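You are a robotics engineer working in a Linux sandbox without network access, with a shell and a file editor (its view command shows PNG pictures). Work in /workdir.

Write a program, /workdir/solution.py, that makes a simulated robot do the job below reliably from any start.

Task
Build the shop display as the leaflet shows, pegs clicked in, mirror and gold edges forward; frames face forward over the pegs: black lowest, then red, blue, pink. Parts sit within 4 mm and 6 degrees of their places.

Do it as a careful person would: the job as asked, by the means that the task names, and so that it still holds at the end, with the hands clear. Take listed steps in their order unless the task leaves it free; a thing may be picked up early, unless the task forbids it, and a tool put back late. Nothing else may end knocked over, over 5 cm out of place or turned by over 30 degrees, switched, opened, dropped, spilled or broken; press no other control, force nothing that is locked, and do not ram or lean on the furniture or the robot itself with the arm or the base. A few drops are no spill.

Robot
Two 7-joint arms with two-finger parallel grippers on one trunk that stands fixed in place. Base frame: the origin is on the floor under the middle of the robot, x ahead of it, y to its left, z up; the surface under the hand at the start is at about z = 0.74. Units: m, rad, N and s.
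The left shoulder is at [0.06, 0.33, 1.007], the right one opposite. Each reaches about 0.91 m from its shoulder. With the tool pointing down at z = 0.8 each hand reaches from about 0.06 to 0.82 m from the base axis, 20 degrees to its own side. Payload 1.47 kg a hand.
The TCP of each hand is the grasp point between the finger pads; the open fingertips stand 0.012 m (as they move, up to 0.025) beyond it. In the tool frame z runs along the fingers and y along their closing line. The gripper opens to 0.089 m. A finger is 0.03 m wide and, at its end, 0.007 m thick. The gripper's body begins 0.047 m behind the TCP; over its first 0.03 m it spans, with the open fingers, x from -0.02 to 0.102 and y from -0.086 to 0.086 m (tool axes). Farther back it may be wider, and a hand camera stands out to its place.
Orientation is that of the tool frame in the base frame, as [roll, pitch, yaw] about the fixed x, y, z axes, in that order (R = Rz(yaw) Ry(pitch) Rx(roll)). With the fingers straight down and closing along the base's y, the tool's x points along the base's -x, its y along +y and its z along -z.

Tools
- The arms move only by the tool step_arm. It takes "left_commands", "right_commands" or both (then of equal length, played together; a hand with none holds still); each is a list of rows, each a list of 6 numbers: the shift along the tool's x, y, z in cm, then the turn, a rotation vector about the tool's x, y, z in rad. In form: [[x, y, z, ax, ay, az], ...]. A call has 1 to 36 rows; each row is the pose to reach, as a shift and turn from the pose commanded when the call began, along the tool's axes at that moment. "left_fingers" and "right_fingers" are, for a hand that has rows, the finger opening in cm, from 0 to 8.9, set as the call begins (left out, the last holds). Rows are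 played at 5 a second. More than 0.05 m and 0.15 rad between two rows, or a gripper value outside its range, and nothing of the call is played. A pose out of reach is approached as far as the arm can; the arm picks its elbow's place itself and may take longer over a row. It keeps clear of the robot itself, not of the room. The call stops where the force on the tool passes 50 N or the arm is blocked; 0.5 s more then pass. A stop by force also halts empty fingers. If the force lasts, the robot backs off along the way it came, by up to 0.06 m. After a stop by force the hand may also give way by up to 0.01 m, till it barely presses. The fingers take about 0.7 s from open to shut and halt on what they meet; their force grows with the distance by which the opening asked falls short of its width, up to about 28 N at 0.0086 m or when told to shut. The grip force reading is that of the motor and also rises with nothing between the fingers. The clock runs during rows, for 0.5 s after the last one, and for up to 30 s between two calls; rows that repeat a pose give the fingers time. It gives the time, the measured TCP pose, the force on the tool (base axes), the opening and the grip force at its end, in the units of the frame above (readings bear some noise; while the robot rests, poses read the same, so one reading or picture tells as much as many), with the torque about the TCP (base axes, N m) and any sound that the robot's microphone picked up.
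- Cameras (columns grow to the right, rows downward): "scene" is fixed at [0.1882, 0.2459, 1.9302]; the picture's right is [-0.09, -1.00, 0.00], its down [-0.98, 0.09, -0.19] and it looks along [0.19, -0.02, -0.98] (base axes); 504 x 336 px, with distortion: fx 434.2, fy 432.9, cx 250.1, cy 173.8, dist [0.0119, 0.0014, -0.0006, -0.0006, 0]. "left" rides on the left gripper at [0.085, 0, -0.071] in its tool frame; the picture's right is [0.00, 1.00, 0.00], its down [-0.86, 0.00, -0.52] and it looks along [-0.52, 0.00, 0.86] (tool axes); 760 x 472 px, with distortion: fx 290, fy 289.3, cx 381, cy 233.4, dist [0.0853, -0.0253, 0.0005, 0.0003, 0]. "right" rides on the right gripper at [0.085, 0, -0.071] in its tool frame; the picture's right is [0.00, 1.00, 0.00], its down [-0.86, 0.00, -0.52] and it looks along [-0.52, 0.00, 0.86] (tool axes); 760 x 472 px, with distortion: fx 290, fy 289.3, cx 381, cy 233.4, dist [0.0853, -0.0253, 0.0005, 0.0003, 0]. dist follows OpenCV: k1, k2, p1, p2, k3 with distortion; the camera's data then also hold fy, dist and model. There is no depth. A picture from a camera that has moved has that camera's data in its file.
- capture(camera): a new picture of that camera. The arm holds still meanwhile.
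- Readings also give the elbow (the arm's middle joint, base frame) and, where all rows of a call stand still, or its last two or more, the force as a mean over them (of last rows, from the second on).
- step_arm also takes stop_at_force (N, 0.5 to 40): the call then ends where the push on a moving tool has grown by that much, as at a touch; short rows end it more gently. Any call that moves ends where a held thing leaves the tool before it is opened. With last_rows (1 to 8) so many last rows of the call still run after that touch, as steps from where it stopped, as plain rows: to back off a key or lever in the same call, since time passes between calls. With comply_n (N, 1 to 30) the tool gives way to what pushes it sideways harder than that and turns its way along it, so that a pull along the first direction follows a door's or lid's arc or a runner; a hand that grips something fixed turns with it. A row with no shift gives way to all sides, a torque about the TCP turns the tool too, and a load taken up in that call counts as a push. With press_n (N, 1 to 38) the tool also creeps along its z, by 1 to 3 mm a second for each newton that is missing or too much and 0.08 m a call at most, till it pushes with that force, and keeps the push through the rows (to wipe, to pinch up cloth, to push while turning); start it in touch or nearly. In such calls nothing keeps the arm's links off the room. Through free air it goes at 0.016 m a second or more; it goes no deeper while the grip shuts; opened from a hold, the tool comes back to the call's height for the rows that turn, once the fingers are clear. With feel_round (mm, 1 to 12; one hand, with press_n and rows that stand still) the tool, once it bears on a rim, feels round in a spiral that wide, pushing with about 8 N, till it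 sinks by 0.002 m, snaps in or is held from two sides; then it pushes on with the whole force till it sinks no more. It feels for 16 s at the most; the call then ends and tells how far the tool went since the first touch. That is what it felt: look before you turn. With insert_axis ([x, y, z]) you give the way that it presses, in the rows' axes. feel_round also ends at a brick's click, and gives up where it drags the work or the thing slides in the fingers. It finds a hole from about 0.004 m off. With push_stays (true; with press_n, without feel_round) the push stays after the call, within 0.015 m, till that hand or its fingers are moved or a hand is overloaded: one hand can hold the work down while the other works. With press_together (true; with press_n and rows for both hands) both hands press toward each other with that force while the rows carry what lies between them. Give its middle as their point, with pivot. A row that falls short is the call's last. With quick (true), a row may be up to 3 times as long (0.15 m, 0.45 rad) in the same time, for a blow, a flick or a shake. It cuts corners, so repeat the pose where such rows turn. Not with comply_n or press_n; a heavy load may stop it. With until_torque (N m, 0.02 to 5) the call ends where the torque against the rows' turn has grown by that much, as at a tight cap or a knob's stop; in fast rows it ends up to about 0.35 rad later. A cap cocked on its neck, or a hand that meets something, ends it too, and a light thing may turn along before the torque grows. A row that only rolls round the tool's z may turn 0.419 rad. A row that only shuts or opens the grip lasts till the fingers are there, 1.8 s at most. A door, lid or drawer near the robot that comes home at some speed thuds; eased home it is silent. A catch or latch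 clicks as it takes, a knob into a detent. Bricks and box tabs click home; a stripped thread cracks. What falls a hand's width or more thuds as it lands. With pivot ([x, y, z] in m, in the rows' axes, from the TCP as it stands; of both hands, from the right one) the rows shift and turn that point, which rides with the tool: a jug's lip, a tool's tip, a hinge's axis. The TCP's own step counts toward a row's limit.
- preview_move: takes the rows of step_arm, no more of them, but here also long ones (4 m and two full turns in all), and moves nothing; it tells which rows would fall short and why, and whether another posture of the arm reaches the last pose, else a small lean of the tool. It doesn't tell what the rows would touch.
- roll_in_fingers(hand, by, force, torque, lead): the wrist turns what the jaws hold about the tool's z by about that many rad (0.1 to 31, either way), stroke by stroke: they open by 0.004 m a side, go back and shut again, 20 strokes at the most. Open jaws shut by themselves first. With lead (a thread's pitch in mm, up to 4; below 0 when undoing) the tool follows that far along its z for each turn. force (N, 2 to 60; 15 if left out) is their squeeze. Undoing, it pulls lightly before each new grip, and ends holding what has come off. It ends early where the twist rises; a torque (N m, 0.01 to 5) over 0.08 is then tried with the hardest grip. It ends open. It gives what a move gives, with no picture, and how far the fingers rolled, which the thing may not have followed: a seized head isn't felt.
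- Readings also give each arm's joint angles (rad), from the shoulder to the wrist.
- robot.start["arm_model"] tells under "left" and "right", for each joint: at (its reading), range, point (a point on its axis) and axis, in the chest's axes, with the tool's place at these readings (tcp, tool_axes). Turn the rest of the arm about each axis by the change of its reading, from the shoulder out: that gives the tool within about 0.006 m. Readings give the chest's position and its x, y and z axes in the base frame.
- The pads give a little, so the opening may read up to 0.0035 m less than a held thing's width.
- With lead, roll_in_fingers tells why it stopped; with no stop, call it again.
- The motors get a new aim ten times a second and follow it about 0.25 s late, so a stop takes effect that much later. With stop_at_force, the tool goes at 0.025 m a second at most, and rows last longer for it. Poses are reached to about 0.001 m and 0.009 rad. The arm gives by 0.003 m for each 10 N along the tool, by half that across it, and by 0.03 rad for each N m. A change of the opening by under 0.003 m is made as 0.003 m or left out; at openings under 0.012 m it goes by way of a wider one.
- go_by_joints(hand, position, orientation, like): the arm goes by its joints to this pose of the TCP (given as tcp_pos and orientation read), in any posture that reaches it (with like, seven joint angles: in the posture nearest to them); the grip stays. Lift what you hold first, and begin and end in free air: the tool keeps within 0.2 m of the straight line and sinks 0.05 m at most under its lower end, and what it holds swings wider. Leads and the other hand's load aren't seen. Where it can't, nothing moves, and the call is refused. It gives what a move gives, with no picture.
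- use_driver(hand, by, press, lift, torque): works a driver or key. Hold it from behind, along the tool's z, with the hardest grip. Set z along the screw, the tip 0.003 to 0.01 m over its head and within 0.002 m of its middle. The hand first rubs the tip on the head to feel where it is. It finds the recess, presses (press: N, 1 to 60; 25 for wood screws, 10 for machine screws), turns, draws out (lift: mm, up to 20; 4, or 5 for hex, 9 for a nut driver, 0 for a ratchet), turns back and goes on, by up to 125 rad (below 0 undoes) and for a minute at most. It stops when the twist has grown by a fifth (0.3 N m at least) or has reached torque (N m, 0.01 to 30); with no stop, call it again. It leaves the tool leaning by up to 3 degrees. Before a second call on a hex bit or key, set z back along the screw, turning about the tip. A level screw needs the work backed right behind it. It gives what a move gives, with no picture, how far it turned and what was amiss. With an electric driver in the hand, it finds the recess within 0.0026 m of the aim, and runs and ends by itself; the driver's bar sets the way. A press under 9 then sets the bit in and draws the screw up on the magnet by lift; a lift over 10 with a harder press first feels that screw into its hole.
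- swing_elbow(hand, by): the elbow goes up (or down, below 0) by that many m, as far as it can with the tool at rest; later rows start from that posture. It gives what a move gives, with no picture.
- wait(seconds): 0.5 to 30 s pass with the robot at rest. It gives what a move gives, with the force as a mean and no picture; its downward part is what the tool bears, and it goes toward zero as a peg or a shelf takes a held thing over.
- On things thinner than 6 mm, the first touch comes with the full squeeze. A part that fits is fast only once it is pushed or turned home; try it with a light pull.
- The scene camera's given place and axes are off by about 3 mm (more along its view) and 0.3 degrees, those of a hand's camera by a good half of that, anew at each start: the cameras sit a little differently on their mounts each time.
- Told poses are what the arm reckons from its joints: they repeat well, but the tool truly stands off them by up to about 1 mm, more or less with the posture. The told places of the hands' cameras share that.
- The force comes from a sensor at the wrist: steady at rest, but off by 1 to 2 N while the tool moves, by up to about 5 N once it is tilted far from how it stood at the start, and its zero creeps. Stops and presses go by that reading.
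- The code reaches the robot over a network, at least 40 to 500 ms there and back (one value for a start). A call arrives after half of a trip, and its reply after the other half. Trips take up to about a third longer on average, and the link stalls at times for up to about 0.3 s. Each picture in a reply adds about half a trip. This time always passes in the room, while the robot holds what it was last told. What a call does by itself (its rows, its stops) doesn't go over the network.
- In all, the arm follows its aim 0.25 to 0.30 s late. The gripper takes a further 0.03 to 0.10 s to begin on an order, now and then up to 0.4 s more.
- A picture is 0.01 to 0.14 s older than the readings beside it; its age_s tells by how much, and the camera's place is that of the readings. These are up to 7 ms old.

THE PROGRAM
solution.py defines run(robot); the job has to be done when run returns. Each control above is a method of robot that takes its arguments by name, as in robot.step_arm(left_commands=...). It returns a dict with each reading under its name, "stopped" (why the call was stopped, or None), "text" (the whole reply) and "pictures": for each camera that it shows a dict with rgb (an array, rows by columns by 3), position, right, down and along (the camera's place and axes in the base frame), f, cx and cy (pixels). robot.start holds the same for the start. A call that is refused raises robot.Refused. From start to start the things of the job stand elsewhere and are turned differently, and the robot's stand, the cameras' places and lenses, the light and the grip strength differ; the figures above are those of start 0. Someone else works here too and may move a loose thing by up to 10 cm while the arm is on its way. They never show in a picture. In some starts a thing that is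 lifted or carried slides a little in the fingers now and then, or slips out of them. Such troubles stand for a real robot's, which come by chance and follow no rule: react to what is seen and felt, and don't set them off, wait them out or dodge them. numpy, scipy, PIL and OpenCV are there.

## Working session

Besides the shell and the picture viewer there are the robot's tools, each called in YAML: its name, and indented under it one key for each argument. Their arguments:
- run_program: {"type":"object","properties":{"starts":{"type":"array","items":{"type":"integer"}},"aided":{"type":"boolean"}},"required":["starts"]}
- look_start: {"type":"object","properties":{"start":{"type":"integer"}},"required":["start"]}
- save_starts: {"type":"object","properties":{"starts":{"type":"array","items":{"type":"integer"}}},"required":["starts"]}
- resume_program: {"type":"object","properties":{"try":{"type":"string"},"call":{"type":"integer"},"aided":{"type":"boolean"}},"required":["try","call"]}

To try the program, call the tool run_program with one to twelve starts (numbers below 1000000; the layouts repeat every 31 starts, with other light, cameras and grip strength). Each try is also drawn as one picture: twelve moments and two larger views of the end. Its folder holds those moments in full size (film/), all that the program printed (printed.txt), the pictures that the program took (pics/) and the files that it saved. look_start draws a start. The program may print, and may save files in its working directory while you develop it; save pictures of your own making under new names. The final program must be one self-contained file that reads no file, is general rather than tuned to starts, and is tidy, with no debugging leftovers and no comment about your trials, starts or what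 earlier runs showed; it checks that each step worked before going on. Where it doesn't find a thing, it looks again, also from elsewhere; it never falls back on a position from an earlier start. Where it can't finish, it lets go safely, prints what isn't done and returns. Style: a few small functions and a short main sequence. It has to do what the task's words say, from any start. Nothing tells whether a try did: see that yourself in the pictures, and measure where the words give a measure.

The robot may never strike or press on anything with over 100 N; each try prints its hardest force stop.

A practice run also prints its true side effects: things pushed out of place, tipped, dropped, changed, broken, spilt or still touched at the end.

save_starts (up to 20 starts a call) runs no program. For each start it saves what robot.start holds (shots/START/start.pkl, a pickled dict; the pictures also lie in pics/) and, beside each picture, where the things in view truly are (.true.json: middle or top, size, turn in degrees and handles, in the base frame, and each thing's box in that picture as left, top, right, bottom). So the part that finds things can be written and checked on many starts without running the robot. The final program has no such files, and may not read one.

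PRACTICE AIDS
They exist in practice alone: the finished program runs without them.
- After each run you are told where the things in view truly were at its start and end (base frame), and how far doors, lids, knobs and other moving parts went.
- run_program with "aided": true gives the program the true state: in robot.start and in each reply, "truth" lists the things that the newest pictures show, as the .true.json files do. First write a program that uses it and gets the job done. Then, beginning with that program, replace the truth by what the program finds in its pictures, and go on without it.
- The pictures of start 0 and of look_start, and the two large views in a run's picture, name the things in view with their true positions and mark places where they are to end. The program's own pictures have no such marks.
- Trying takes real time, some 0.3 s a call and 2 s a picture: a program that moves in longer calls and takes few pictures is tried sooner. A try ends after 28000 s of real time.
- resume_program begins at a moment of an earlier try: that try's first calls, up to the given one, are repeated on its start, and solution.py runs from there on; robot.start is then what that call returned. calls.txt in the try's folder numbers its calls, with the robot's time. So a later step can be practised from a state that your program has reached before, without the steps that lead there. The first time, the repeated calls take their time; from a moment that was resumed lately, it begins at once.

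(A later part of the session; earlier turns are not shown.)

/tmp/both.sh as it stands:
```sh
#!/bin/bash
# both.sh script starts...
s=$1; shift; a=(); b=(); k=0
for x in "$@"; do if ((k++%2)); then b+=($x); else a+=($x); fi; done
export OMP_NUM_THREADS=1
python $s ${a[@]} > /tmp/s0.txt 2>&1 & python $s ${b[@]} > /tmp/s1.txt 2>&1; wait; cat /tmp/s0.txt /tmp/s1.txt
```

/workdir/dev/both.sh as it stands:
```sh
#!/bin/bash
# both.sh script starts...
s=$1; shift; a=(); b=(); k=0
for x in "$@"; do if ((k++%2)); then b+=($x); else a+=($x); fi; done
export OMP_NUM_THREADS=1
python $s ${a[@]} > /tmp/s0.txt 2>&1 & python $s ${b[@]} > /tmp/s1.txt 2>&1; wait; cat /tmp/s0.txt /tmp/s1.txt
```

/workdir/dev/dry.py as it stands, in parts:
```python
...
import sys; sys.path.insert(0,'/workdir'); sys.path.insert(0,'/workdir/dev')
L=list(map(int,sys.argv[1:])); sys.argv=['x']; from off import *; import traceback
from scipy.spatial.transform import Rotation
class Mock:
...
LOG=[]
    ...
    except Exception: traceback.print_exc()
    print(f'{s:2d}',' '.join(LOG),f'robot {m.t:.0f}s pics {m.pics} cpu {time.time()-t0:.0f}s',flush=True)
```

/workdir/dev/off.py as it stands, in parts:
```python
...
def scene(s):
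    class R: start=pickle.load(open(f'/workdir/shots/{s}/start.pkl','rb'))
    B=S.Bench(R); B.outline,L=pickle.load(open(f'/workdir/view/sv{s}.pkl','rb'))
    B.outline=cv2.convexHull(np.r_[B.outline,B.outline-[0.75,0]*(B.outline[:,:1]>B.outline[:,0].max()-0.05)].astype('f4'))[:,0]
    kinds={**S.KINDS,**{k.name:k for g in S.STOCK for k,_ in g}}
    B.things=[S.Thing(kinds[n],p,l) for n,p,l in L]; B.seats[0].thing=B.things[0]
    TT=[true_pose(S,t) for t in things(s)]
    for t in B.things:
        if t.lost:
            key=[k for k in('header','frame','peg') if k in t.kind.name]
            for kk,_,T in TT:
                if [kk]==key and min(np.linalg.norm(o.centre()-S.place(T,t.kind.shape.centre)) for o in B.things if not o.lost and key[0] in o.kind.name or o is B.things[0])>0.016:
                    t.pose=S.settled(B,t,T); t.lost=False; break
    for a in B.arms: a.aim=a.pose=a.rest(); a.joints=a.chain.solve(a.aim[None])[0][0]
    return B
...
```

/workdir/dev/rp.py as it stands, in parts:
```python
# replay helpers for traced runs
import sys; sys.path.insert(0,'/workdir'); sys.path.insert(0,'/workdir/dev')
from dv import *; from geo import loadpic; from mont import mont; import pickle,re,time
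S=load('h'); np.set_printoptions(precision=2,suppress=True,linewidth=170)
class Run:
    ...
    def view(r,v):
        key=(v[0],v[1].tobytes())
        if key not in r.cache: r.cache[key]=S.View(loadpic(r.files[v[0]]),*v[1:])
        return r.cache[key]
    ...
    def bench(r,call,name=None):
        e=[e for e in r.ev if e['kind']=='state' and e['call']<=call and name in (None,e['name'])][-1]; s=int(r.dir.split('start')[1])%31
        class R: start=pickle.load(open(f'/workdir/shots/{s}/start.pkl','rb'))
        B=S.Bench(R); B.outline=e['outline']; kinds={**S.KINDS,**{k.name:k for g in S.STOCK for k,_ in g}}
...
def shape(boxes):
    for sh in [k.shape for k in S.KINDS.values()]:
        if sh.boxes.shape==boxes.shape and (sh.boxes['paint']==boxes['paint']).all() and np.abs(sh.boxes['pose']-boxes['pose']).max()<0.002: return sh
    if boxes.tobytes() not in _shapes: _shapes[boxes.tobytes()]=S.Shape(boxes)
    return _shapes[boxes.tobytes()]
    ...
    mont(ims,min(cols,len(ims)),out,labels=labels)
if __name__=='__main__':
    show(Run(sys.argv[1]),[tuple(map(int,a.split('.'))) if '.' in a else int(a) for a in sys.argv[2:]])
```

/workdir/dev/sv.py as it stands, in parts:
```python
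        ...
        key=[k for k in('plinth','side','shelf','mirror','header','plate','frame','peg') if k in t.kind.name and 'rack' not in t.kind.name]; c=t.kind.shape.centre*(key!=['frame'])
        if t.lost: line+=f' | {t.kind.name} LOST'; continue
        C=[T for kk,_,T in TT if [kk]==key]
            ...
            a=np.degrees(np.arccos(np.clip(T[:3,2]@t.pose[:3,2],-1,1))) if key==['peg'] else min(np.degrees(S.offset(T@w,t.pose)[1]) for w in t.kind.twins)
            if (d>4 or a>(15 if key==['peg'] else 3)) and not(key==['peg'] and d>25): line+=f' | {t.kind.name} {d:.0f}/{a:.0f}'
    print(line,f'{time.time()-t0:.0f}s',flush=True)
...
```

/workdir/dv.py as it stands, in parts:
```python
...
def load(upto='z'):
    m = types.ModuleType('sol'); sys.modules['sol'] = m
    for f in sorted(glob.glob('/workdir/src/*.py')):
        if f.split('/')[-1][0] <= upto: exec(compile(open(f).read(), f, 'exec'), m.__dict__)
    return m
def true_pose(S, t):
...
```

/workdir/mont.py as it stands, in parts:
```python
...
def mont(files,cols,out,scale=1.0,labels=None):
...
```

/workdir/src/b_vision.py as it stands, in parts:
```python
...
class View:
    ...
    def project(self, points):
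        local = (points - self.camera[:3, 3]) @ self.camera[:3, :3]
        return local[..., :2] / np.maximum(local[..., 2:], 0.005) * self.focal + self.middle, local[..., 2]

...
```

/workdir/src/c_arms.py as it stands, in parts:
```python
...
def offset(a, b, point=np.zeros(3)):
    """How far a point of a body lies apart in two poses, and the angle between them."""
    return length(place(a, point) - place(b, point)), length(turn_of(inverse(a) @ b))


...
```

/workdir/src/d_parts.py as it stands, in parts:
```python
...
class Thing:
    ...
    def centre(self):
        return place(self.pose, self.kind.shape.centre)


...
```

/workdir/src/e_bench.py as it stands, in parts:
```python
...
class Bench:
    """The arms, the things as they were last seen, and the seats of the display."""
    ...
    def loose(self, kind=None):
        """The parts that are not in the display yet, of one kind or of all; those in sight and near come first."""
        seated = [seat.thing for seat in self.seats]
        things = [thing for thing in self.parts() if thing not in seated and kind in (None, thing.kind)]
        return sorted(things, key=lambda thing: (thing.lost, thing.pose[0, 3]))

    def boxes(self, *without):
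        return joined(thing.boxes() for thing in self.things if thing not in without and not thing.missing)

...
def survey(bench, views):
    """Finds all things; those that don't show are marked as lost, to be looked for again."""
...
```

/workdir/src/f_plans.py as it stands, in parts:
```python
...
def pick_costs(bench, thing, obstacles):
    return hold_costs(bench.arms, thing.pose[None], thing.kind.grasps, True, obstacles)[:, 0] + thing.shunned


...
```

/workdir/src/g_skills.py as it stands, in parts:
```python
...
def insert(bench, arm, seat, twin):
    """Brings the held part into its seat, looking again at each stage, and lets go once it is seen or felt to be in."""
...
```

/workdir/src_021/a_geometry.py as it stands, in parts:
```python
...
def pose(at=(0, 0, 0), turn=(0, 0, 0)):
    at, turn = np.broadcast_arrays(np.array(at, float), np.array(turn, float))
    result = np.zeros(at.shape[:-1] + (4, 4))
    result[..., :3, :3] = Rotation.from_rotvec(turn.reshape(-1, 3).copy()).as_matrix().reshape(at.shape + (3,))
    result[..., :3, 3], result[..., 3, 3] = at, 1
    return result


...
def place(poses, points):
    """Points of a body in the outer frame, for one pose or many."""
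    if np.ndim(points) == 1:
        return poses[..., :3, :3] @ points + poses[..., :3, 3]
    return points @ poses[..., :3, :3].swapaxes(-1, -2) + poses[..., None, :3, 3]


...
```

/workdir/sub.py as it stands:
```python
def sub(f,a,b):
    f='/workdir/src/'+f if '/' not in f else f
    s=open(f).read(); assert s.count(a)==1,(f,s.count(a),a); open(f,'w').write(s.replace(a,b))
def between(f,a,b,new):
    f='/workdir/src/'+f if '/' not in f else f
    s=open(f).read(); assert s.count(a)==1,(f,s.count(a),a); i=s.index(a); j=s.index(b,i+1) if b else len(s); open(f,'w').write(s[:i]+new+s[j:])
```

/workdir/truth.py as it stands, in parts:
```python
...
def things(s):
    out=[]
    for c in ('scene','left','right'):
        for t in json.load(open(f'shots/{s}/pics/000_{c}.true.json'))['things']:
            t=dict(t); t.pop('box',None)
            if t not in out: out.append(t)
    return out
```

run_program:
  starts: [24,25,26,27,28,29,30]
  aided: true

```text
start 24: the program ran to its end; ended at 41 s after 19 calls; force stops 0; side effects: none; picture: runs/023_start24/film.png
truly, at the start (base frame, m): display plinth middle [0.481, 0.293, 0.75], turned -81.0 degrees; stepped side panel middle [0.543, 0.511, 0.819], turned -6.0 degrees; stepped side panel middle [0.538, 0.463, 0.819], turned -6.0 degrees; display shelf middle [0.375, 0.662, 0.754], turned -88.0 degrees; display frame middle [0.403, -0.13, 0.763], turned 91.0 degrees; display shelf middle [0.453, 0.665, 0.754], turned -88.0 degrees; display frame middle [0.318, 0.009, 0.763], turned -101.0 degrees; display shelf middle [0.531, 0.667, 0.754], turned -88.0 degrees; display frame middle [0.597, -0.076, 0.763], turned -93.0 degrees; display shelf middle [0.609, 0.67, 0.754], turned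 -88.0 degrees; display frame middle [0.46, -0.059, 0.763], turned -76.0 degrees; mirror panel middle [0.562, 0.126, 0.8], turned -6.0 degrees; header sign middle [0.725, 0.308, 0.76], turned -72.0 degrees; name plate middle [0.554, 0.054, 0.763], turned -6.0 degrees; nose peg middle [0.408, -0.033, 0.746], turned 12.0 degrees; nose peg middle [0.716, 0.108, 0.746], turned -176.0 degrees
truly, at the end (base frame, m): display plinth middle [0.481, 0.293, 0.75], turned -81.0 degrees; stepped side panel middle [0.543, 0.511, 0.819], turned -6.0 degrees; stepped side panel middle [0.538, 0.463, 0.819], turned -6.0 degrees; display shelf middle [0.375, 0.662, 0.754], turned -88.0 degrees; display frame middle [0.403, -0.13, 0.763], turned 91.0 degrees; display shelf middle [0.453, 0.665, 0.754], turned -88.0 degrees; display frame middle [0.318, 0.009, 0.763], turned -101.0 degrees; display shelf middle [0.531, 0.667, 0.754], turned -88.0 degrees; display frame middle [0.597, -0.076, 0.763], turned -93.0 degrees; display shelf middle [0.609, 0.67, 0.754], turned -88.0 degrees; display frame middle [0.46, -0.059, 0.763], turned -76.0 degrees; mirror panel middle [0.562, 0.126, 0.8], turned -6.0 degrees; header sign middle [0.725, 0.308, 0.76], turned -72.0 degrees; name plate middle [0.554, 0.054, 0.763], turned -6.0 degrees; nose peg middle [0.408, -0.033, 0.746], turned 12.0 degrees; nose peg middle [0.716, 0.108, 0.746], turned -176.0 degrees
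time limit
clock 41 calls 19 cpu 8

start 25: the program ran to its end; ended at 41 s after 18 calls; force stops 0; side effects: none; picture: runs/023_start25/film.png
truly, at the start (base frame, m): display plinth middle [0.563, 0.25, 0.75], turned -90.0 degrees; stepped side panel middle [0.631, 0.453, 0.819], turned 4.0 degrees; stepped side panel middle [0.634, 0.405, 0.819], turned 4.0 degrees; display shelf middle [0.39, 0.61, 0.754], turned -88.0 degrees; display frame middle [0.761, -0.011, 0.763], turned 11.0 degrees; display shelf middle [0.468, 0.612, 0.754], turned -88.0 degrees; display frame middle [0.412, -0.122, 0.763], turned -85.0 degrees; display shelf middle [0.546, 0.615, 0.754], turned -88.0 degrees; display frame middle [0.718, -0.114, 0.763], turned -105.0 degrees; display shelf middle [0.624, 0.617, 0.754], turned -88.0 degrees; display frame middle [0.492, -0.091, 0.763], turned -111.0 degrees; mirror panel middle [0.572, 0.11, 0.8], turned 2.0 degrees; header sign middle [0.78, 0.171, 0.76], turned 141.0 degrees; name plate middle [0.574, 0.038, 0.763], turned 2.0 degrees; nose peg middle [0.398, 0.255, 0.746], turned 23.0 degrees; nose peg middle [0.474, -0.202, 0.746], turned -78.0 degrees
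truly, at the end (base frame, m): display plinth middle [0.563, 0.25, 0.75], turned -90.0 degrees; stepped side panel middle [0.631, 0.453, 0.819], turned 4.0 degrees; stepped side panel middle [0.634, 0.405, 0.819], turned 4.0 degrees; display shelf middle [0.39, 0.61, 0.754], turned -88.0 degrees; display frame middle [0.761, -0.011, 0.763], turned 11.0 degrees; display shelf middle [0.468, 0.612, 0.754], turned -88.0 degrees; display frame middle [0.412, -0.122, 0.763], turned -85.0 degrees; display shelf middle [0.546, 0.615, 0.754], turned -88.0 degrees; display frame middle [0.718, -0.114, 0.763], turned -105.0 degrees; display shelf middle [0.624, 0.617, 0.754], turned -88.0 degrees; display frame middle [0.492, -0.091, 0.763], turned -111.0 degrees; mirror panel middle [0.572, 0.11, 0.8], turned 2.0 degrees; header sign middle [0.78, 0.171, 0.76], turned 141.0 degrees; name plate middle [0.574, 0.038, 0.763], turned 2.0 degrees; nose peg middle [0.398, 0.255, 0.746], turned 23.0 degrees; nose peg middle [0.474, -0.202, 0.746], turned -78.0 degrees
time limit
clock 41 calls 18 cpu 8

start 26: the program ran to its end; ended at 50 s after 22 calls; force stops 0; side effects: none; picture: runs/023_start26/film.png
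truly, at the start (base frame, m): display plinth middle [0.563, 0.25, 0.75], turned -90.0 degrees; stepped side panel middle [0.654, 0.441, 0.819], turned 2.0 degrees; stepped side panel middle [0.656, 0.393, 0.819], turned 2.0 degrees; display shelf middle [0.497, 0.623, 0.754], turned -90.0 degrees; display frame middle [0.874, 0.136, 0.763], turned 93.0 degrees; display shelf middle [0.575, 0.623, 0.754], turned -90.0 degrees; display frame middle [0.386, -0.115, 0.763], turned -78.0 degrees; display shelf middle [0.653, 0.622, 0.754], turned -90.0 degrees; display frame middle [0.663, -0.128, 0.763], turned -68.0 degrees; display shelf middle [0.731, 0.622, 0.754], turned -90.0 degrees; display frame middle [0.463, -0.118, 0.763], turned -86.0 degrees; mirror panel middle [0.595, 0.102, 0.8], turned -3.0 degrees; header sign middle [0.405, 0.237, 0.76], turned -96.0 degrees; name plate middle [0.591, 0.03, 0.763], turned -3.0 degrees; nose peg middle [0.595, -0.039, 0.746], turned 12.0 degrees; nose peg middle [0.354, 0.152, 0.746], turned 6.0 degrees
truly, at the end (base frame, m): display plinth middle [0.563, 0.25, 0.75], turned -90.0 degrees; stepped side panel middle [0.654, 0.441, 0.819], turned 2.0 degrees; stepped side panel middle [0.656, 0.393, 0.819], turned 2.0 degrees; display shelf middle [0.497, 0.623, 0.754], turned -90.0 degrees; display frame middle [0.874, 0.136, 0.763], turned 93.0 degrees; display shelf middle [0.575, 0.623, 0.754], turned -90.0 degrees; display frame middle [0.386, -0.115, 0.763], turned -78.0 degrees; display shelf middle [0.653, 0.622, 0.754], turned -90.0 degrees; display frame middle [0.663, -0.128, 0.763], turned -68.0 degrees; display shelf middle [0.731, 0.622, 0.754], turned -90.0 degrees; display frame middle [0.463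, -0.118, 0.763], turned -86.0 degrees; mirror panel middle [0.595, 0.102, 0.8], turned -3.0 degrees; header sign middle [0.405, 0.237, 0.76], turned -96.0 degrees; name plate middle [0.591, 0.03, 0.763], turned -3.0 degrees; nose peg middle [0.595, -0.039, 0.746], turned 12.0 degrees; nose peg middle [0.354, 0.152, 0.746], turned 6.0 degrees
time limit
clock 50 calls 22 cpu 13

start 27: the program ran to its end; ended at 45 s after 18 calls; force stops 0; side effects: none; picture: runs/023_start27/film.png
truly, at the start (base frame, m): display plinth middle [0.518, 0.201, 0.75], turned -85.0 degrees; stepped side panel middle [0.532, 0.392, 0.819], turned -1.0 degrees; stepped side panel middle [0.531, 0.344, 0.819], turned -1.0 degrees; display shelf middle [0.431, 0.578, 0.754], turned -90.0 degrees; display frame middle [0.523, -0.123, 0.763], turned 81.0 degrees; display shelf middle [0.509, 0.578, 0.754], turned -90.0 degrees; display frame middle [0.335, -0.135, 0.763], turned -94.0 degrees; display shelf middle [0.587, 0.579, 0.754], turned -90.0 degrees; display frame middle [0.594, -0.15, 0.763], turned -97.0 degrees; display shelf middle [0.665, 0.579, 0.754], turned -90.0 degrees; display frame middle [0.464, -0.156, 0.763], turned -94.0 degrees; mirror panel middle [0.537, 0.054, 0.8], turned -2.0 degrees; header sign middle [0.767, 0.005, 0.76], turned 89.0 degrees; name plate middle [0.535, -0.018, 0.763], turned -2.0 degrees; nose peg middle [0.343, 0.21, 0.746], turned 10.0 degrees; nose peg middle [0.3, 0.162, 0.746], turned -172.0 degrees
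truly, at the end (base frame, m): display plinth middle [0.518, 0.201, 0.75], turned -85.0 degrees; stepped side panel middle [0.532, 0.392, 0.819], turned -1.0 degrees; stepped side panel middle [0.531, 0.344, 0.819], turned -1.0 degrees; display shelf middle [0.431, 0.578, 0.754], turned -90.0 degrees; display frame middle [0.523, -0.123, 0.763], turned 81.0 degrees; display shelf middle [0.509, 0.578, 0.754], turned -90.0 degrees; display frame middle [0.335, -0.135, 0.763], turned -94.0 degrees; display shelf middle [0.587, 0.579, 0.754], turned -90.0 degrees; display frame middle [0.594, -0.15, 0.763], turned -97.0 degrees; display shelf middle [0.665, 0.579, 0.754], turned -90.0 degrees; display frame middle [0.464, -0.156, 0.763], turned -94.0 degrees; mirror panel middle [0.537, 0.054, 0.8], turned -2.0 degrees; header sign middle [0.767, 0.005, 0.76], turned 89.0 degrees; name plate middle [0.535, -0.018, 0.763], turned -2.0 degrees; nose peg middle [0.343, 0.21, 0.746], turned 10.0 degrees; nose peg middle [0.3, 0.162, 0.746], turned -172.0 degrees
time limit
clock 44 calls 18 cpu 9

start 28: the program ran to its end; ended at 38 s after 18 calls; force stops 0; side effects: none; picture: runs/023_start28/film.png
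truly, at the start (base frame, m): display plinth middle [0.487, 0.185, 0.75], turned -95.0 degrees; stepped side panel middle [0.573, 0.398, 0.819], turned 5.0 degrees; stepped side panel middle [0.577, 0.351, 0.819], turned 5.0 degrees; display shelf middle [0.371, 0.539, 0.754], turned -69.0 degrees; display frame middle [0.516, -0.221, 0.763], turned 95.0 degrees; display shelf middle [0.444, 0.567, 0.754], turned -69.0 degrees; display frame middle [0.361, -0.168, 0.763], turned -83.0 degrees; display shelf middle [0.517, 0.595, 0.754], turned -69.0 degrees; display frame middle [0.689, -0.158, 0.763], turned -82.0 degrees; display shelf middle [0.59, 0.623, 0.754], turned -69.0 degrees; display frame middle [0.476, -0.186, 0.763], turned -90.0 degrees; mirror panel middle [0.545, 0.046, 0.8], turned 0.0 degrees; header sign middle [0.792, 0.118, 0.76], turned 79.0 degrees; name plate middle [0.545, -0.026, 0.763], turned 0.0 degrees; nose peg middle [0.601, -0.111, 0.746], turned -57.0 degrees; nose peg middle [0.426, -0.209, 0.746], turned 178.0 degrees
truly, at the end (base frame, m): display plinth middle [0.487, 0.185, 0.75], turned -95.0 degrees; stepped side panel middle [0.573, 0.398, 0.819], turned 5.0 degrees; stepped side panel middle [0.577, 0.351, 0.819], turned 5.0 degrees; display shelf middle [0.371, 0.539, 0.754], turned -69.0 degrees; display frame middle [0.516, -0.221, 0.763], turned 95.0 degrees; display shelf middle [0.444, 0.567, 0.754], turned -69.0 degrees; display frame middle [0.361, -0.168, 0.763], turned -83.0 degrees; display shelf middle [0.517, 0.595, 0.754], turned -69.0 degrees; display frame middle [0.689, -0.158, 0.763], turned -82.0 degrees; display shelf middle [0.59, 0.623, 0.754], turned -69.0 degrees; display frame middle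 [0.476, -0.186, 0.763], turned -90.0 degrees; mirror panel middle [0.545, 0.046, 0.8], turned 0.0 degrees; header sign middle [0.792, 0.118, 0.76], turned 79.0 degrees; name plate middle [0.545, -0.026, 0.763], turned 0.0 degrees; nose peg middle [0.601, -0.111, 0.746], turned -57.0 degrees; nose peg middle [0.426, -0.209, 0.746], turned 178.0 degrees
time limit
clock 38 calls 18 cpu 10

start 29: the program ran to its end; ended at 37 s after 18 calls; force stops 0; side effects: none; picture: runs/023_start29/film.png
truly, at the start (base frame, m): display plinth middle [0.563, 0.2, 0.75], turned 87.0 degrees; stepped side panel middle [0.602, 0.394, 0.819], turned -6.0 degrees; stepped side panel middle [0.597, 0.346, 0.819], turned -6.0 degrees; display shelf middle [0.44, 0.611, 0.754], turned -107.0 degrees; display frame middle [0.483, -0.182, 0.763], turned -93.0 degrees; display shelf middle [0.515, 0.589, 0.754], turned -107.0 degrees; display frame middle [0.398, -0.191, 0.763], turned -96.0 degrees; display shelf middle [0.589, 0.566, 0.754], turned -107.0 degrees; display frame middle [0.581, -0.2, 0.763], turned -103.0 degrees; display shelf middle [0.664, 0.544, 0.754], turned -107.0 degrees; display frame middle [0.441, -0.156, 0.763], turned -95.0 degrees; mirror panel middle [0.561, 0.031, 0.8], turned -7.0 degrees; header sign middle [0.556, -0.005, 0.766], turned -7.0 degrees; name plate middle [0.551, -0.041, 0.763], turned -7.0 degrees; nose peg middle [0.397, 0.115, 0.746], turned -2.0 degrees; nose peg middle [0.344, 0.25, 0.746], turned 72.0 degrees
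truly, at the end (base frame, m): display plinth middle [0.563, 0.2, 0.75], turned 87.0 degrees; stepped side panel middle [0.602, 0.394, 0.819], turned -6.0 degrees; stepped side panel middle [0.597, 0.346, 0.819], turned -6.0 degrees; display shelf middle [0.44, 0.611, 0.754], turned -107.0 degrees; display frame middle [0.483, -0.182, 0.763], turned -93.0 degrees; display shelf middle [0.515, 0.589, 0.754], turned -107.0 degrees; display frame middle [0.398, -0.191, 0.763], turned -96.0 degrees; display shelf middle [0.589, 0.566, 0.754], turned -107.0 degrees; display frame middle [0.581, -0.2, 0.763], turned -103.0 degrees; display shelf middle [0.664, 0.544, 0.754], turned -107.0 degrees; display frame middle [0.441, -0.156, 0.763], turned -95.0 degrees; mirror panel middle [0.561, 0.031, 0.8], turned -7.0 degrees; header sign middle [0.556, -0.005, 0.766], turned -7.0 degrees; name plate middle [0.551, -0.041, 0.763], turned -7.0 degrees; nose peg middle [0.397, 0.115, 0.746], turned -2.0 degrees; nose peg middle [0.344, 0.25, 0.746], turned 72.0 degrees
time limit
clock 37 calls 18 cpu 10

start 30: the program ran to its end; ended at 42 s after 19 calls; force stops 0; side effects: none; picture: runs/023_start30/film.png
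truly, at the start (base frame, m): display plinth middle [0.5, 0.253, 0.75], turned -92.0 degrees; stepped side panel middle [0.509, 0.457, 0.819], turned -3.0 degrees; stepped side panel middle [0.506, 0.409, 0.819], turned -3.0 degrees; display shelf middle [0.35, 0.652, 0.754], turned -99.0 degrees; display frame middle [0.547, -0.077, 0.763], turned 93.0 degrees; display shelf middle [0.427, 0.64, 0.754], turned -99.0 degrees; display frame middle [0.381, -0.162, 0.763], turned -99.0 degrees; display shelf middle [0.504, 0.628, 0.754], turned -99.0 degrees; display frame middle [0.614, -0.147, 0.763], turned -103.0 degrees; display shelf middle [0.581, 0.616, 0.754], turned -99.0 degrees; display frame middle [0.464, -0.082, 0.763], turned -120.0 degrees; mirror panel middle [0.545, 0.096, 0.8], turned 0.0 degrees; header sign middle [0.325, 0.156, 0.76], turned -82.0 degrees; name plate middle [0.545, 0.024, 0.763], turned 0.0 degrees; nose peg middle [0.38, -0.032, 0.746], turned -161.0 degrees; nose peg middle [0.416, 0.123, 0.746], turned -115.0 degrees
truly, at the end (base frame, m): display plinth middle [0.5, 0.253, 0.75], turned -92.0 degrees; stepped side panel middle [0.509, 0.457, 0.819], turned -3.0 degrees; stepped side panel middle [0.506, 0.409, 0.819], turned -3.0 degrees; display shelf middle [0.35, 0.652, 0.754], turned -99.0 degrees; display frame middle [0.547, -0.077, 0.763], turned 93.0 degrees; display shelf middle [0.427, 0.64, 0.754], turned -99.0 degrees; display frame middle [0.381, -0.162, 0.763], turned -99.0 degrees; display shelf middle [0.504, 0.628, 0.754], turned -99.0 degrees; display frame middle [0.614, -0.147, 0.763], turned -103.0 degrees; display shelf middle [0.581, 0.616, 0.754], turned -99.0 degrees; display frame middle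 [0.464, -0.082, 0.763], turned -120.0 degrees; mirror panel middle [0.545, 0.096, 0.8], turned 0.0 degrees; header sign middle [0.325, 0.156, 0.76], turned -82.0 degrees; name plate middle [0.545, 0.024, 0.763], turned 0.0 degrees; nose peg middle [0.38, -0.032, 0.746], turned -161.0 degrees; nose peg middle [0.416, 0.123, 0.746], turned -115.0 degrees
time limit
clock 42 calls 19 cpu 12
```

```bash
cd /workdir; export OMP_NUM_THREADS=1; cat > dev/sv2.py <<'E'
# survey replayed on the real overview pictures; env SEEDS
import sys,os; sys.path.insert(0,'/workdir/dev')
from rp import *; from truth import things; cv2.setNumThreads(1)
def real(s):
    d=[d for b in ('023','022','021') for d in glob.glob(f'/workdir/runs/{b}_start{s}')][0]; r=Run(d.split('/')[-1]); e=[e for e in r.ev if e['kind']=='find'][0]
    return r,[r.view(v) for v in e['views']]
def report(s,B):
    TT=[true_pose(S,t) for t in things(s)]; line=''
    for t in B.things:
        key=[k for k in('plinth','side','shelf','mirror','header','plate','frame','peg') if k in t.kind.name and 'rack' not in t.kind.name]; c=t.kind.shape.centre*(key!=['frame'])
        if t.lost: line+=f' | {t.kind.name} LOST'; continue
        C=[T for kk,_,T in TT if [kk]==key]
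        if C:
            T=min(C,key=lambda T:np.linalg.norm(S.place(T,c)-S.place(t.pose,c))); d=np.linalg.norm(S.place(T,c)-S.place(t.pose,c))*1000
            a=0 if key==['peg'] else min(np.degrees(S.offset(T@w,t.pose)[1]) for w in t.kind.twins)
            if (d>4 or a>3) and not(key==['peg'] and d>25 and len(C)<4): line+=f' | {t.kind.name} {d:.0f}/{a:.0f}'
    return line
if __name__=='__main__':
  for s in map(int,sys.argv[1:]):
    class R: start=pickle.load(open(f'/workdir/shots/{s}/start.pkl','rb'))
    r,V=real(s); out=[]; first=None
    for seed in range(int(os.environ.get('SEEDS',1))):
        S.RANDOM=np.random.default_rng(seed); B=S.Bench(R); S.survey(B,V); line=report(s,B)
        if first is None: first=B; pickle.dump((B.outline,[(t.kind.name,t.pose,t.lost) for t in B.things]),open(f'/workdir/view/sv{s}.pkl','wb'))
        else:
            for t in B.things:
                d,a=min((np.linalg.norm(t.centre()-o.centre()),np.degrees(np.arccos(np.clip(t.pose[:3,2]@o.pose[:3,2],-1,1)))) for o in first.things if o.kind is t.kind)
                if d>0.006 or a>30: line+=f' ~{t.kind.name} {d*1000:.0f}/{a:.0f}'
        out.append(line)
    print(f'{s:2d} {len(V)}v',' ;'.join(out),flush=True)
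E
SEEDS=3 timeout 570 dev/both.sh dev/sv2.py $(seq 0 30) | sort -n
```

```text
 0 8v  ; ~peg 0/69 ; ~peg 0/65
 1 8v  ; ~peg 1/170 ; ~peg 0/149
 2 8v  ; ~peg 0/139 ; ~peg 0/159
 3 8v  ; ~peg 0/72 ; ~peg 0/138
 4 8v  | peg 4/0 ; | peg 4/0 ~peg 0/139 ; ~peg 0/169
 5 8v  ; ;
 6 8v  ; ~peg 1/75 ~peg 0/131 ; ~peg 0/158 ~peg 1/112
 7 8v  ; ~carton 16/0 ; ~carton 16/0 ~peg 0/103
 8 8v  ; ;
 9 8v  ; ~peg 1/36 ;
10 8v  | carton LOST ; | carton LOST ~peg 0/104 ~peg 0/108 ; | carton LOST ~peg 0/88 ~peg 1/50
11 8v  ; ~peg 0/92 ; ~peg 0/151 ~peg 2/163
12 8v  ; ; | carton LOST
13 8v  ; ~peg 0/149 ~peg 0/111 ~peg 0/65 ; ~peg 0/145 ~peg 0/110 ~peg 0/172
14 8v  ; ~carton 16/0 ~peg 0/88 ; ~peg 0/161
15 8v  ; ; ~carton 14/0
16 8v  ; ~carton 18/0 ; ~carton 18/0 ~peg 0/68
17 8v  ; ~peg 2/174 ;
18 8v  ; ;
19 8v  ; ;
20 8v  | carton LOST ; | carton LOST ~peg 1/54 ~peg 1/162 ; | carton LOST ~peg 2/165
21 8v  ; ~peg 1/154 ~peg 1/81 ; ~peg 0/153 ~peg 0/87
22 8v  ; ;
23 8v  ; ~peg 1/36 ~peg 0/153 ~peg 1/82 ; ~peg 1/35 ~peg 0/54
24 8v  ; ;
25 8v  ; ~peg 2/159 ~peg 0/57 ~peg 2/166 ; ~peg 2/166
26 8v  ; ~peg 1/99 ; ~peg 2/171 ~peg 1/92
27 8v  ; ; ~peg 1/131 ~peg 0/132
28 8v  ; ;
29 8v  ; ~peg 0/119 ~peg 0/176 ~peg 0/126 ; ~peg 0/174 ~peg 0/127
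30 8v  ; ~peg 3/178 ;
```

```bash
cd /workdir; export OMP_NUM_THREADS=1; cat > /tmp/p.py <<'E'
import sys; sys.path.insert(0,'/workdir/dev')
from sv2 import *
ims=[]
for s in (10,20,12,16):
    r,V=real(s); L=pickle.load(open(f'view/sv{s}.pkl','rb'))[1]; T=[p for n,p,l in L if n=='carton'][0]; print(s,T[:3,3], [ (round(e['result']['matched']),e['result']['expected']) for e in r.ev if e['kind']=='find' and len(e['boxes'])==1 and e['boxes']['paint'][0]=='card'])
    vs=sorted(V,key=lambda v:np.linalg.norm(v.project(T[:3,3])[0]-[380,236]))[:2]
    for v in vs: ims.append(cv2.resize(ov(v,[(S.CARTON,T)],None,1,False),(570,354)))
mont(ims,2,'view/a.png')
E
python /tmp/p.py
```

```text
10 [ 1.   -0.28  0.74] [(43, 151), (43, 150), (55, 146)]
20 [ 1.   -0.23  0.74] [(44, 159), (47, 159), (55, 158)]
12 [ 1.01 -0.23  0.74] [(60, 149), (59, 149), (59, 148)]
16 [ 1.04 -0.38  0.74] [(51, 102), (51, 102), (50, 100)]
```

View /workdir/view/a.png

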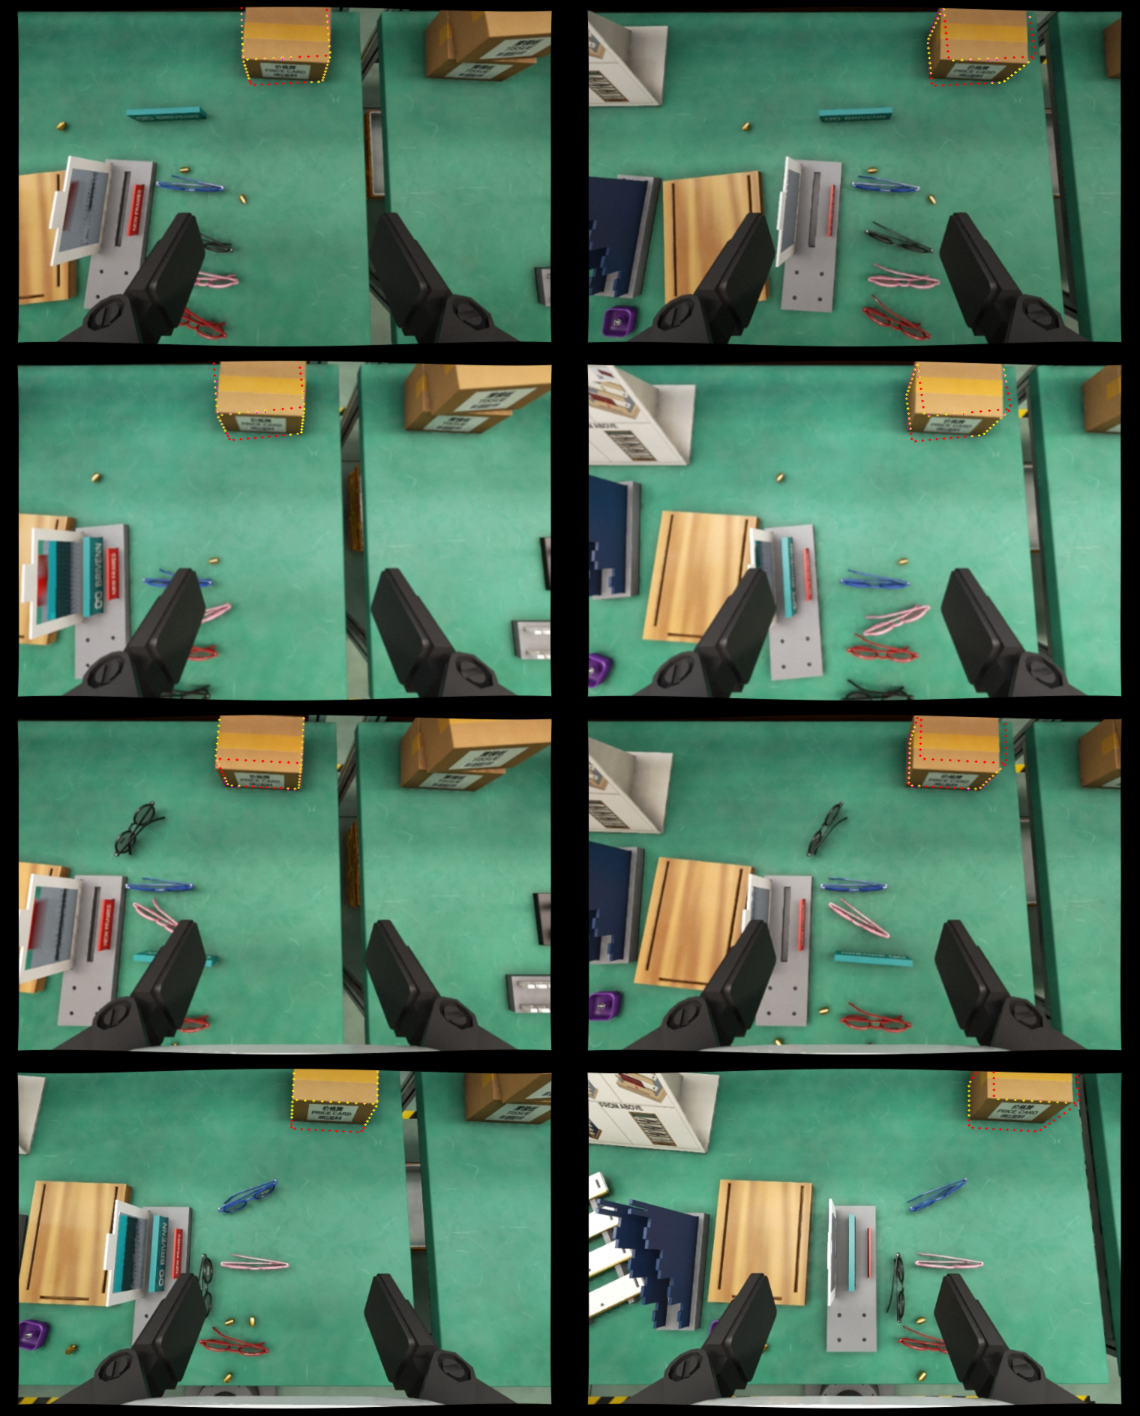

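```bash
cd /workdir; export OMP_NUM_THREADS=1; python - <<'E'
from sub import *
sub('dev/off.py',"""    B.outline=cv2.convexHull(np.r_[B.outline,B.outline-[0.75,0]*(B.outline[:,:1]>B.outline[:,0].max()-0.05)].astype('f4'))[:,0]
""","")
sub('dev/dry.py',"""    print(f'{s:2d}',' '.join(LOG),""","""    line=' '.join(LOG).replace('the hands can not get at the','noget').replace('there is no way to put the','noput')
    for _ in range(3): line=re.sub(r'((?:\\S+ ){1,12}?)\\1+',lambda m:m[1]+'*'+str(len(m[0])//len(m[1]))+' ',line)
    print(f'{s:2d}',line.replace('[the display is built]','OK')[:600],""")
sub('dev/dry.py',"import traceback\n","import traceback,re\n")
E
nohup dev/both.sh dev/dry.py 2 6 7 10 11 12 14 15 16 19 20 22 23 24 25 26 27 28 29 30 0 1 3 4 5 8 9 13 17 18 21 > /tmp/dry.txt 2>&1 &
sleep 570; cat /tmp/s0.txt /tmp/s1.txt | sort -n
```

```text
  reply = self.robot.step_arm(**options)
  reply = self.robot.step_arm(**options)
/workdir/src/c_arms.py:157: UserWarning: Gimbal lock detected. Setting third angle to zero since it is not possible to uniquely determine all angles.
/workdir/src/c_arms.py:157: UserWarning: Gimbal lock detected. Setting third angle to zero since it is not possible to uniquely determine all angles.
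 1 sid *2 REACH[ 1.97  0.1  -1.67  2.56  0.07  0.22  0.17]2/5 4mm bring>g>insert>let_go>shift she *4 put *2 go H peg *2 put H peg *2 noroute *2 go mir hea nam bla red blu pin [not done: peg, *3 peg] robot 858s pics 135 cpu 49s
 2 UNBLOCK:peg [noget peg] sid *2 UNBLOCK:peg [noget peg] she *4 put H peg *3 go UNBLOCK:peg [noget peg] *12 [no peg could be put in its place] [not done: peg, *4 mirror, header, name plate, black frame, red frame, blue frame, pink frame] robot 415s pics 64 cpu 19s
 4 UNBLOCK:hea ASIDE:mir [noput mirror aside] ASIDE:nam [noput name plate aside] sid *2 UNBLOCK:hea ASIDE:mir [noput mirror aside] ASIDE:nam [noput name plate aside] UNBLOCK:she ASIDE:she [noput shelf *12 aside] [no shelf could be put in its place] [not done: shelf, *4 peg, *4 mirror, header, name plate, black frame, red frame, blue frame, pink frame] robot 80s pics 14 cpu 15s
 6 sid *2 noroute go she *2 *2 go put *2 H peg go H peg *2 go put H peg mir hea nam bla red blu go put noroute *2 go pin [not done: peg, *3 peg] robot 920s pics 138 cpu 48s
 7 ASIDE:peg put *2 H sid *2 go DRAW[-115.   21.]0 she *4 H peg go *2 H peg go put H peg go *2 put go H peg go mir hea nam bla red go blu put pin go [not done: peg, *3 peg] robot 1033s pics 148 cpu 79s
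10 UNBLOCK:peg ASIDE:blu put ASIDE:peg go put sid *2 go she *4 go H peg *2 go H peg put go H peg go mir hea nam bla go red blu put pin noroute go [not done: peg, *3 peg] robot 850s pics 135 cpu 49s
11 UNBLOCK:peg ASIDE:mir [noput mirror aside] sid *2 UNBLOCK:peg ASIDE:mir [noput mirror aside] she *4 H peg put H peg go H peg UNBLOCK:peg ASIDE:mir [noput mirror aside] *12 [no peg could be put in its place] [not done: peg, *4 mirror, header, name plate, black frame, red frame, blue frame, pink frame] robot 404s pics 65 cpu 24s
12 sid *2 DRAW[-49.  19.]-1 she *4 go H peg *2 go put *2 H peg *2 mir noroute *2 go hea go nam bla red blu pin noroute *2 go [not done: peg, *3 peg] robot 825s pics 130 cpu 75s
14 sid *2 DRAW[-45.  -6.]2 she *4 put *2 H peg *2 go H peg go put H peg mir hea go nam bla red blu pin [not done: peg, *3 peg] robot 813s pics 133 cpu 50s
15 UNBLOCK:she [noget shelf] sid *2 UNBLOCK:she [noget shelf] DRAW[-74.  24.]-1 UNBLOCK:she [noget shelf] she *3 UNBLOCK:she [noget shelf] *12 [no shelf could be put in its place] go [not done: shelf, peg, *4 mirror, header, name plate, black frame, red frame, blue frame, pink frame] robot 160s pics 35 cpu 40s
16 UNBLOCK:she [noget shelf] sid *2 UNBLOCK:she [noget shelf] she *3 UNBLOCK:she [noget shelf] *12 [no shelf could be put in its place] [not done: shelf, peg, *4 mirror, header, name plate, black frame, red frame, blue frame, pink frame] robot 128s pics 32 cpu 14s
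19 sid *2 she *4 H peg go *2 put *2 H peg put go H peg go mir hea nam bla red blu put pin [not done: peg, *3 peg] robot 901s pics 136 cpu 41s
20 sid *2 she *4 go H peg put H peg *2 put go H peg UNBLOCK:mir ASIDE:hea [noput header aside] *12 [no mirror could be put in its place] go [not done: peg, *4 mirror, header, name plate, black frame, red frame, blue frame, pink frame] robot 513s pics 74 cpu 249s
22 sid *2 she *4 H peg go peg put *2 H peg *2 go mir hea nam bla red blu put pin [not done: peg, *3 peg] robot 798s pics 133 cpu 50s
23 sid *2 she *4 put H peg go *2 go H peg go put H peg mir hea nam bla noroute *2 red blu go put pin [not done: peg, *3 peg] robot 875s pics 132 cpu 41s
24 sid *2 she *4 put H noroute *3 [the left hand found no way] put H noroute peg go H peg go put H peg *2 mir hea nam bla red blu pin go *2 [not done: peg, *3 peg] robot 838s pics 139 cpu 52s
25 sid *2 she *4 put *2 H peg *4 mir hea nam bla red blu pin go [not done: peg, *3 peg] robot 777s pics 128 cpu 37s
26 sid *2 she *4 H peg put go H peg *2 H peg go mir hea nam bla red blu pin [not done: peg, *3 peg] robot 770s pics 124 cpu 44s
27 sid *2 she *4 H peg *2 go H peg *2 mir hea nam bla red blu pin go *2 [not done: peg, *3 peg] robot 711s pics 118 cpu 36s
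28 sid *2 she *4 put H peg *4 go mir hea nam put bla red blu pin go [not done: peg, *3 peg] robot 807s pics 129 cpu 48s
30 UNBLOCK:peg ASIDE:mir [noput mirror aside] sid *2 UNBLOCK:peg ASIDE:mir [noput mirror aside] she *4 put H noroute *2 go peg H *2 peg go UNBLOCK:peg ASIDE:mir [noput mirror aside] *12 [no peg could be put in its place] [not done: peg, *4 mirror, header, name plate, black frame, red frame, blue frame, pink frame] robot 415s pics 64 cpu 30s
```

```bash
cd /workdir; export OMP_NUM_THREADS=1; cat dev/topview.py; cat /tmp/s0.txt /tmp/s1.txt | sort -n | grep -v "Warn\|reply" | grep "^ *\(29\|0\|3\|5\|8\|9\|13\|17\|18\|21\) "
```

```text
import numpy as np, cv2
COL=dict(wood=(90,160,210),navy=(110,50,30),white=(235,235,235),gold=(0,200,255),grey=(150,150,150),teal=(170,170,0),red=(30,30,220),black=(0,0,0),blue=(255,80,0),pink=(200,160,255),purple=(160,40,130),card=(60,130,190),shade=(40,40,40),glass=(90,90,90),table=(0,0,0))
def top(S,B,label='',extra=None,k=520):
    im=np.full((int(0.85*k),int(1.25*k),3),60,np.uint8)
    px=lambda p:np.rint(np.c_[(0.8-p[:,1])*k,(1.02-p[:,0])*k]).astype(np.int32)
    cv2.fillConvexPoly(im,px(B.outline),(120,160,90))
    for y,in ((0.33,),(-0.33,)): cv2.circle(im,tuple(map(int,px(np.array([[0.06,y]]))[0])),int(0.72*k),(100,130,80),1)
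    bx=B.boxes() if extra is None else S.joined([B.boxes(),extra])
    C=S.corners(bx)
    for i in np.argsort(C[...,2].max(1)): cv2.fillConvexPoly(im,cv2.convexHull(px(C[i])),COL[str(bx['paint'][i])])
    cv2.putText(im,str(label),(4,20),0,0.7,(0,255,255),2)
    return im
```

```bash
cd /workdir; export OMP_NUM_THREADS=1; cat > /tmp/p.py <<'E'
import sys; sys.path.insert(0,'/workdir/dev'); L=list(map(int,sys.argv[1:])); sys.argv=['x']
from off import *; from topview import top; from mont import mont
ims=[]
for s in L:
    B=scene(s); ims.append(top(S,B,s,k=480))
    print(s,[(t.kind.name,(t.centre()*1000).round().tolist(),np.round(t.pose[:3,2],1).tolist()) for t in B.loose() if np.isinf(S.pick_costs(B,t,B.boxes(t)).min())])
mont(ims,3,'view/a.png')
E
python /tmp/p.py 4 20 2 11 30 16
```

```text
4 [('header', [565.0, 70.0, 766.0], [0.0, -0.0, 1.0])]
20 [('header', [640.0, 103.0, 766.0], [-0.0, -0.0, 1.0])]
2 [('peg', [403.0, 127.0, 746.0], [-0.2, 1.0, 0.0])]
11 [('peg', [536.0, 28.0, 746.0], [-0.4, -0.9, -0.0])]
30 [('peg', [417.0, 124.0, 746.0], [-0.4, -0.9, 0.0])]
16 [('header', [700.0, -23.0, 766.0], [-0.0, 0.0, 1.0]), ('shelf', [814.0, 592.0, 755.0], [-0.0, -0.0, 1.0])]
```

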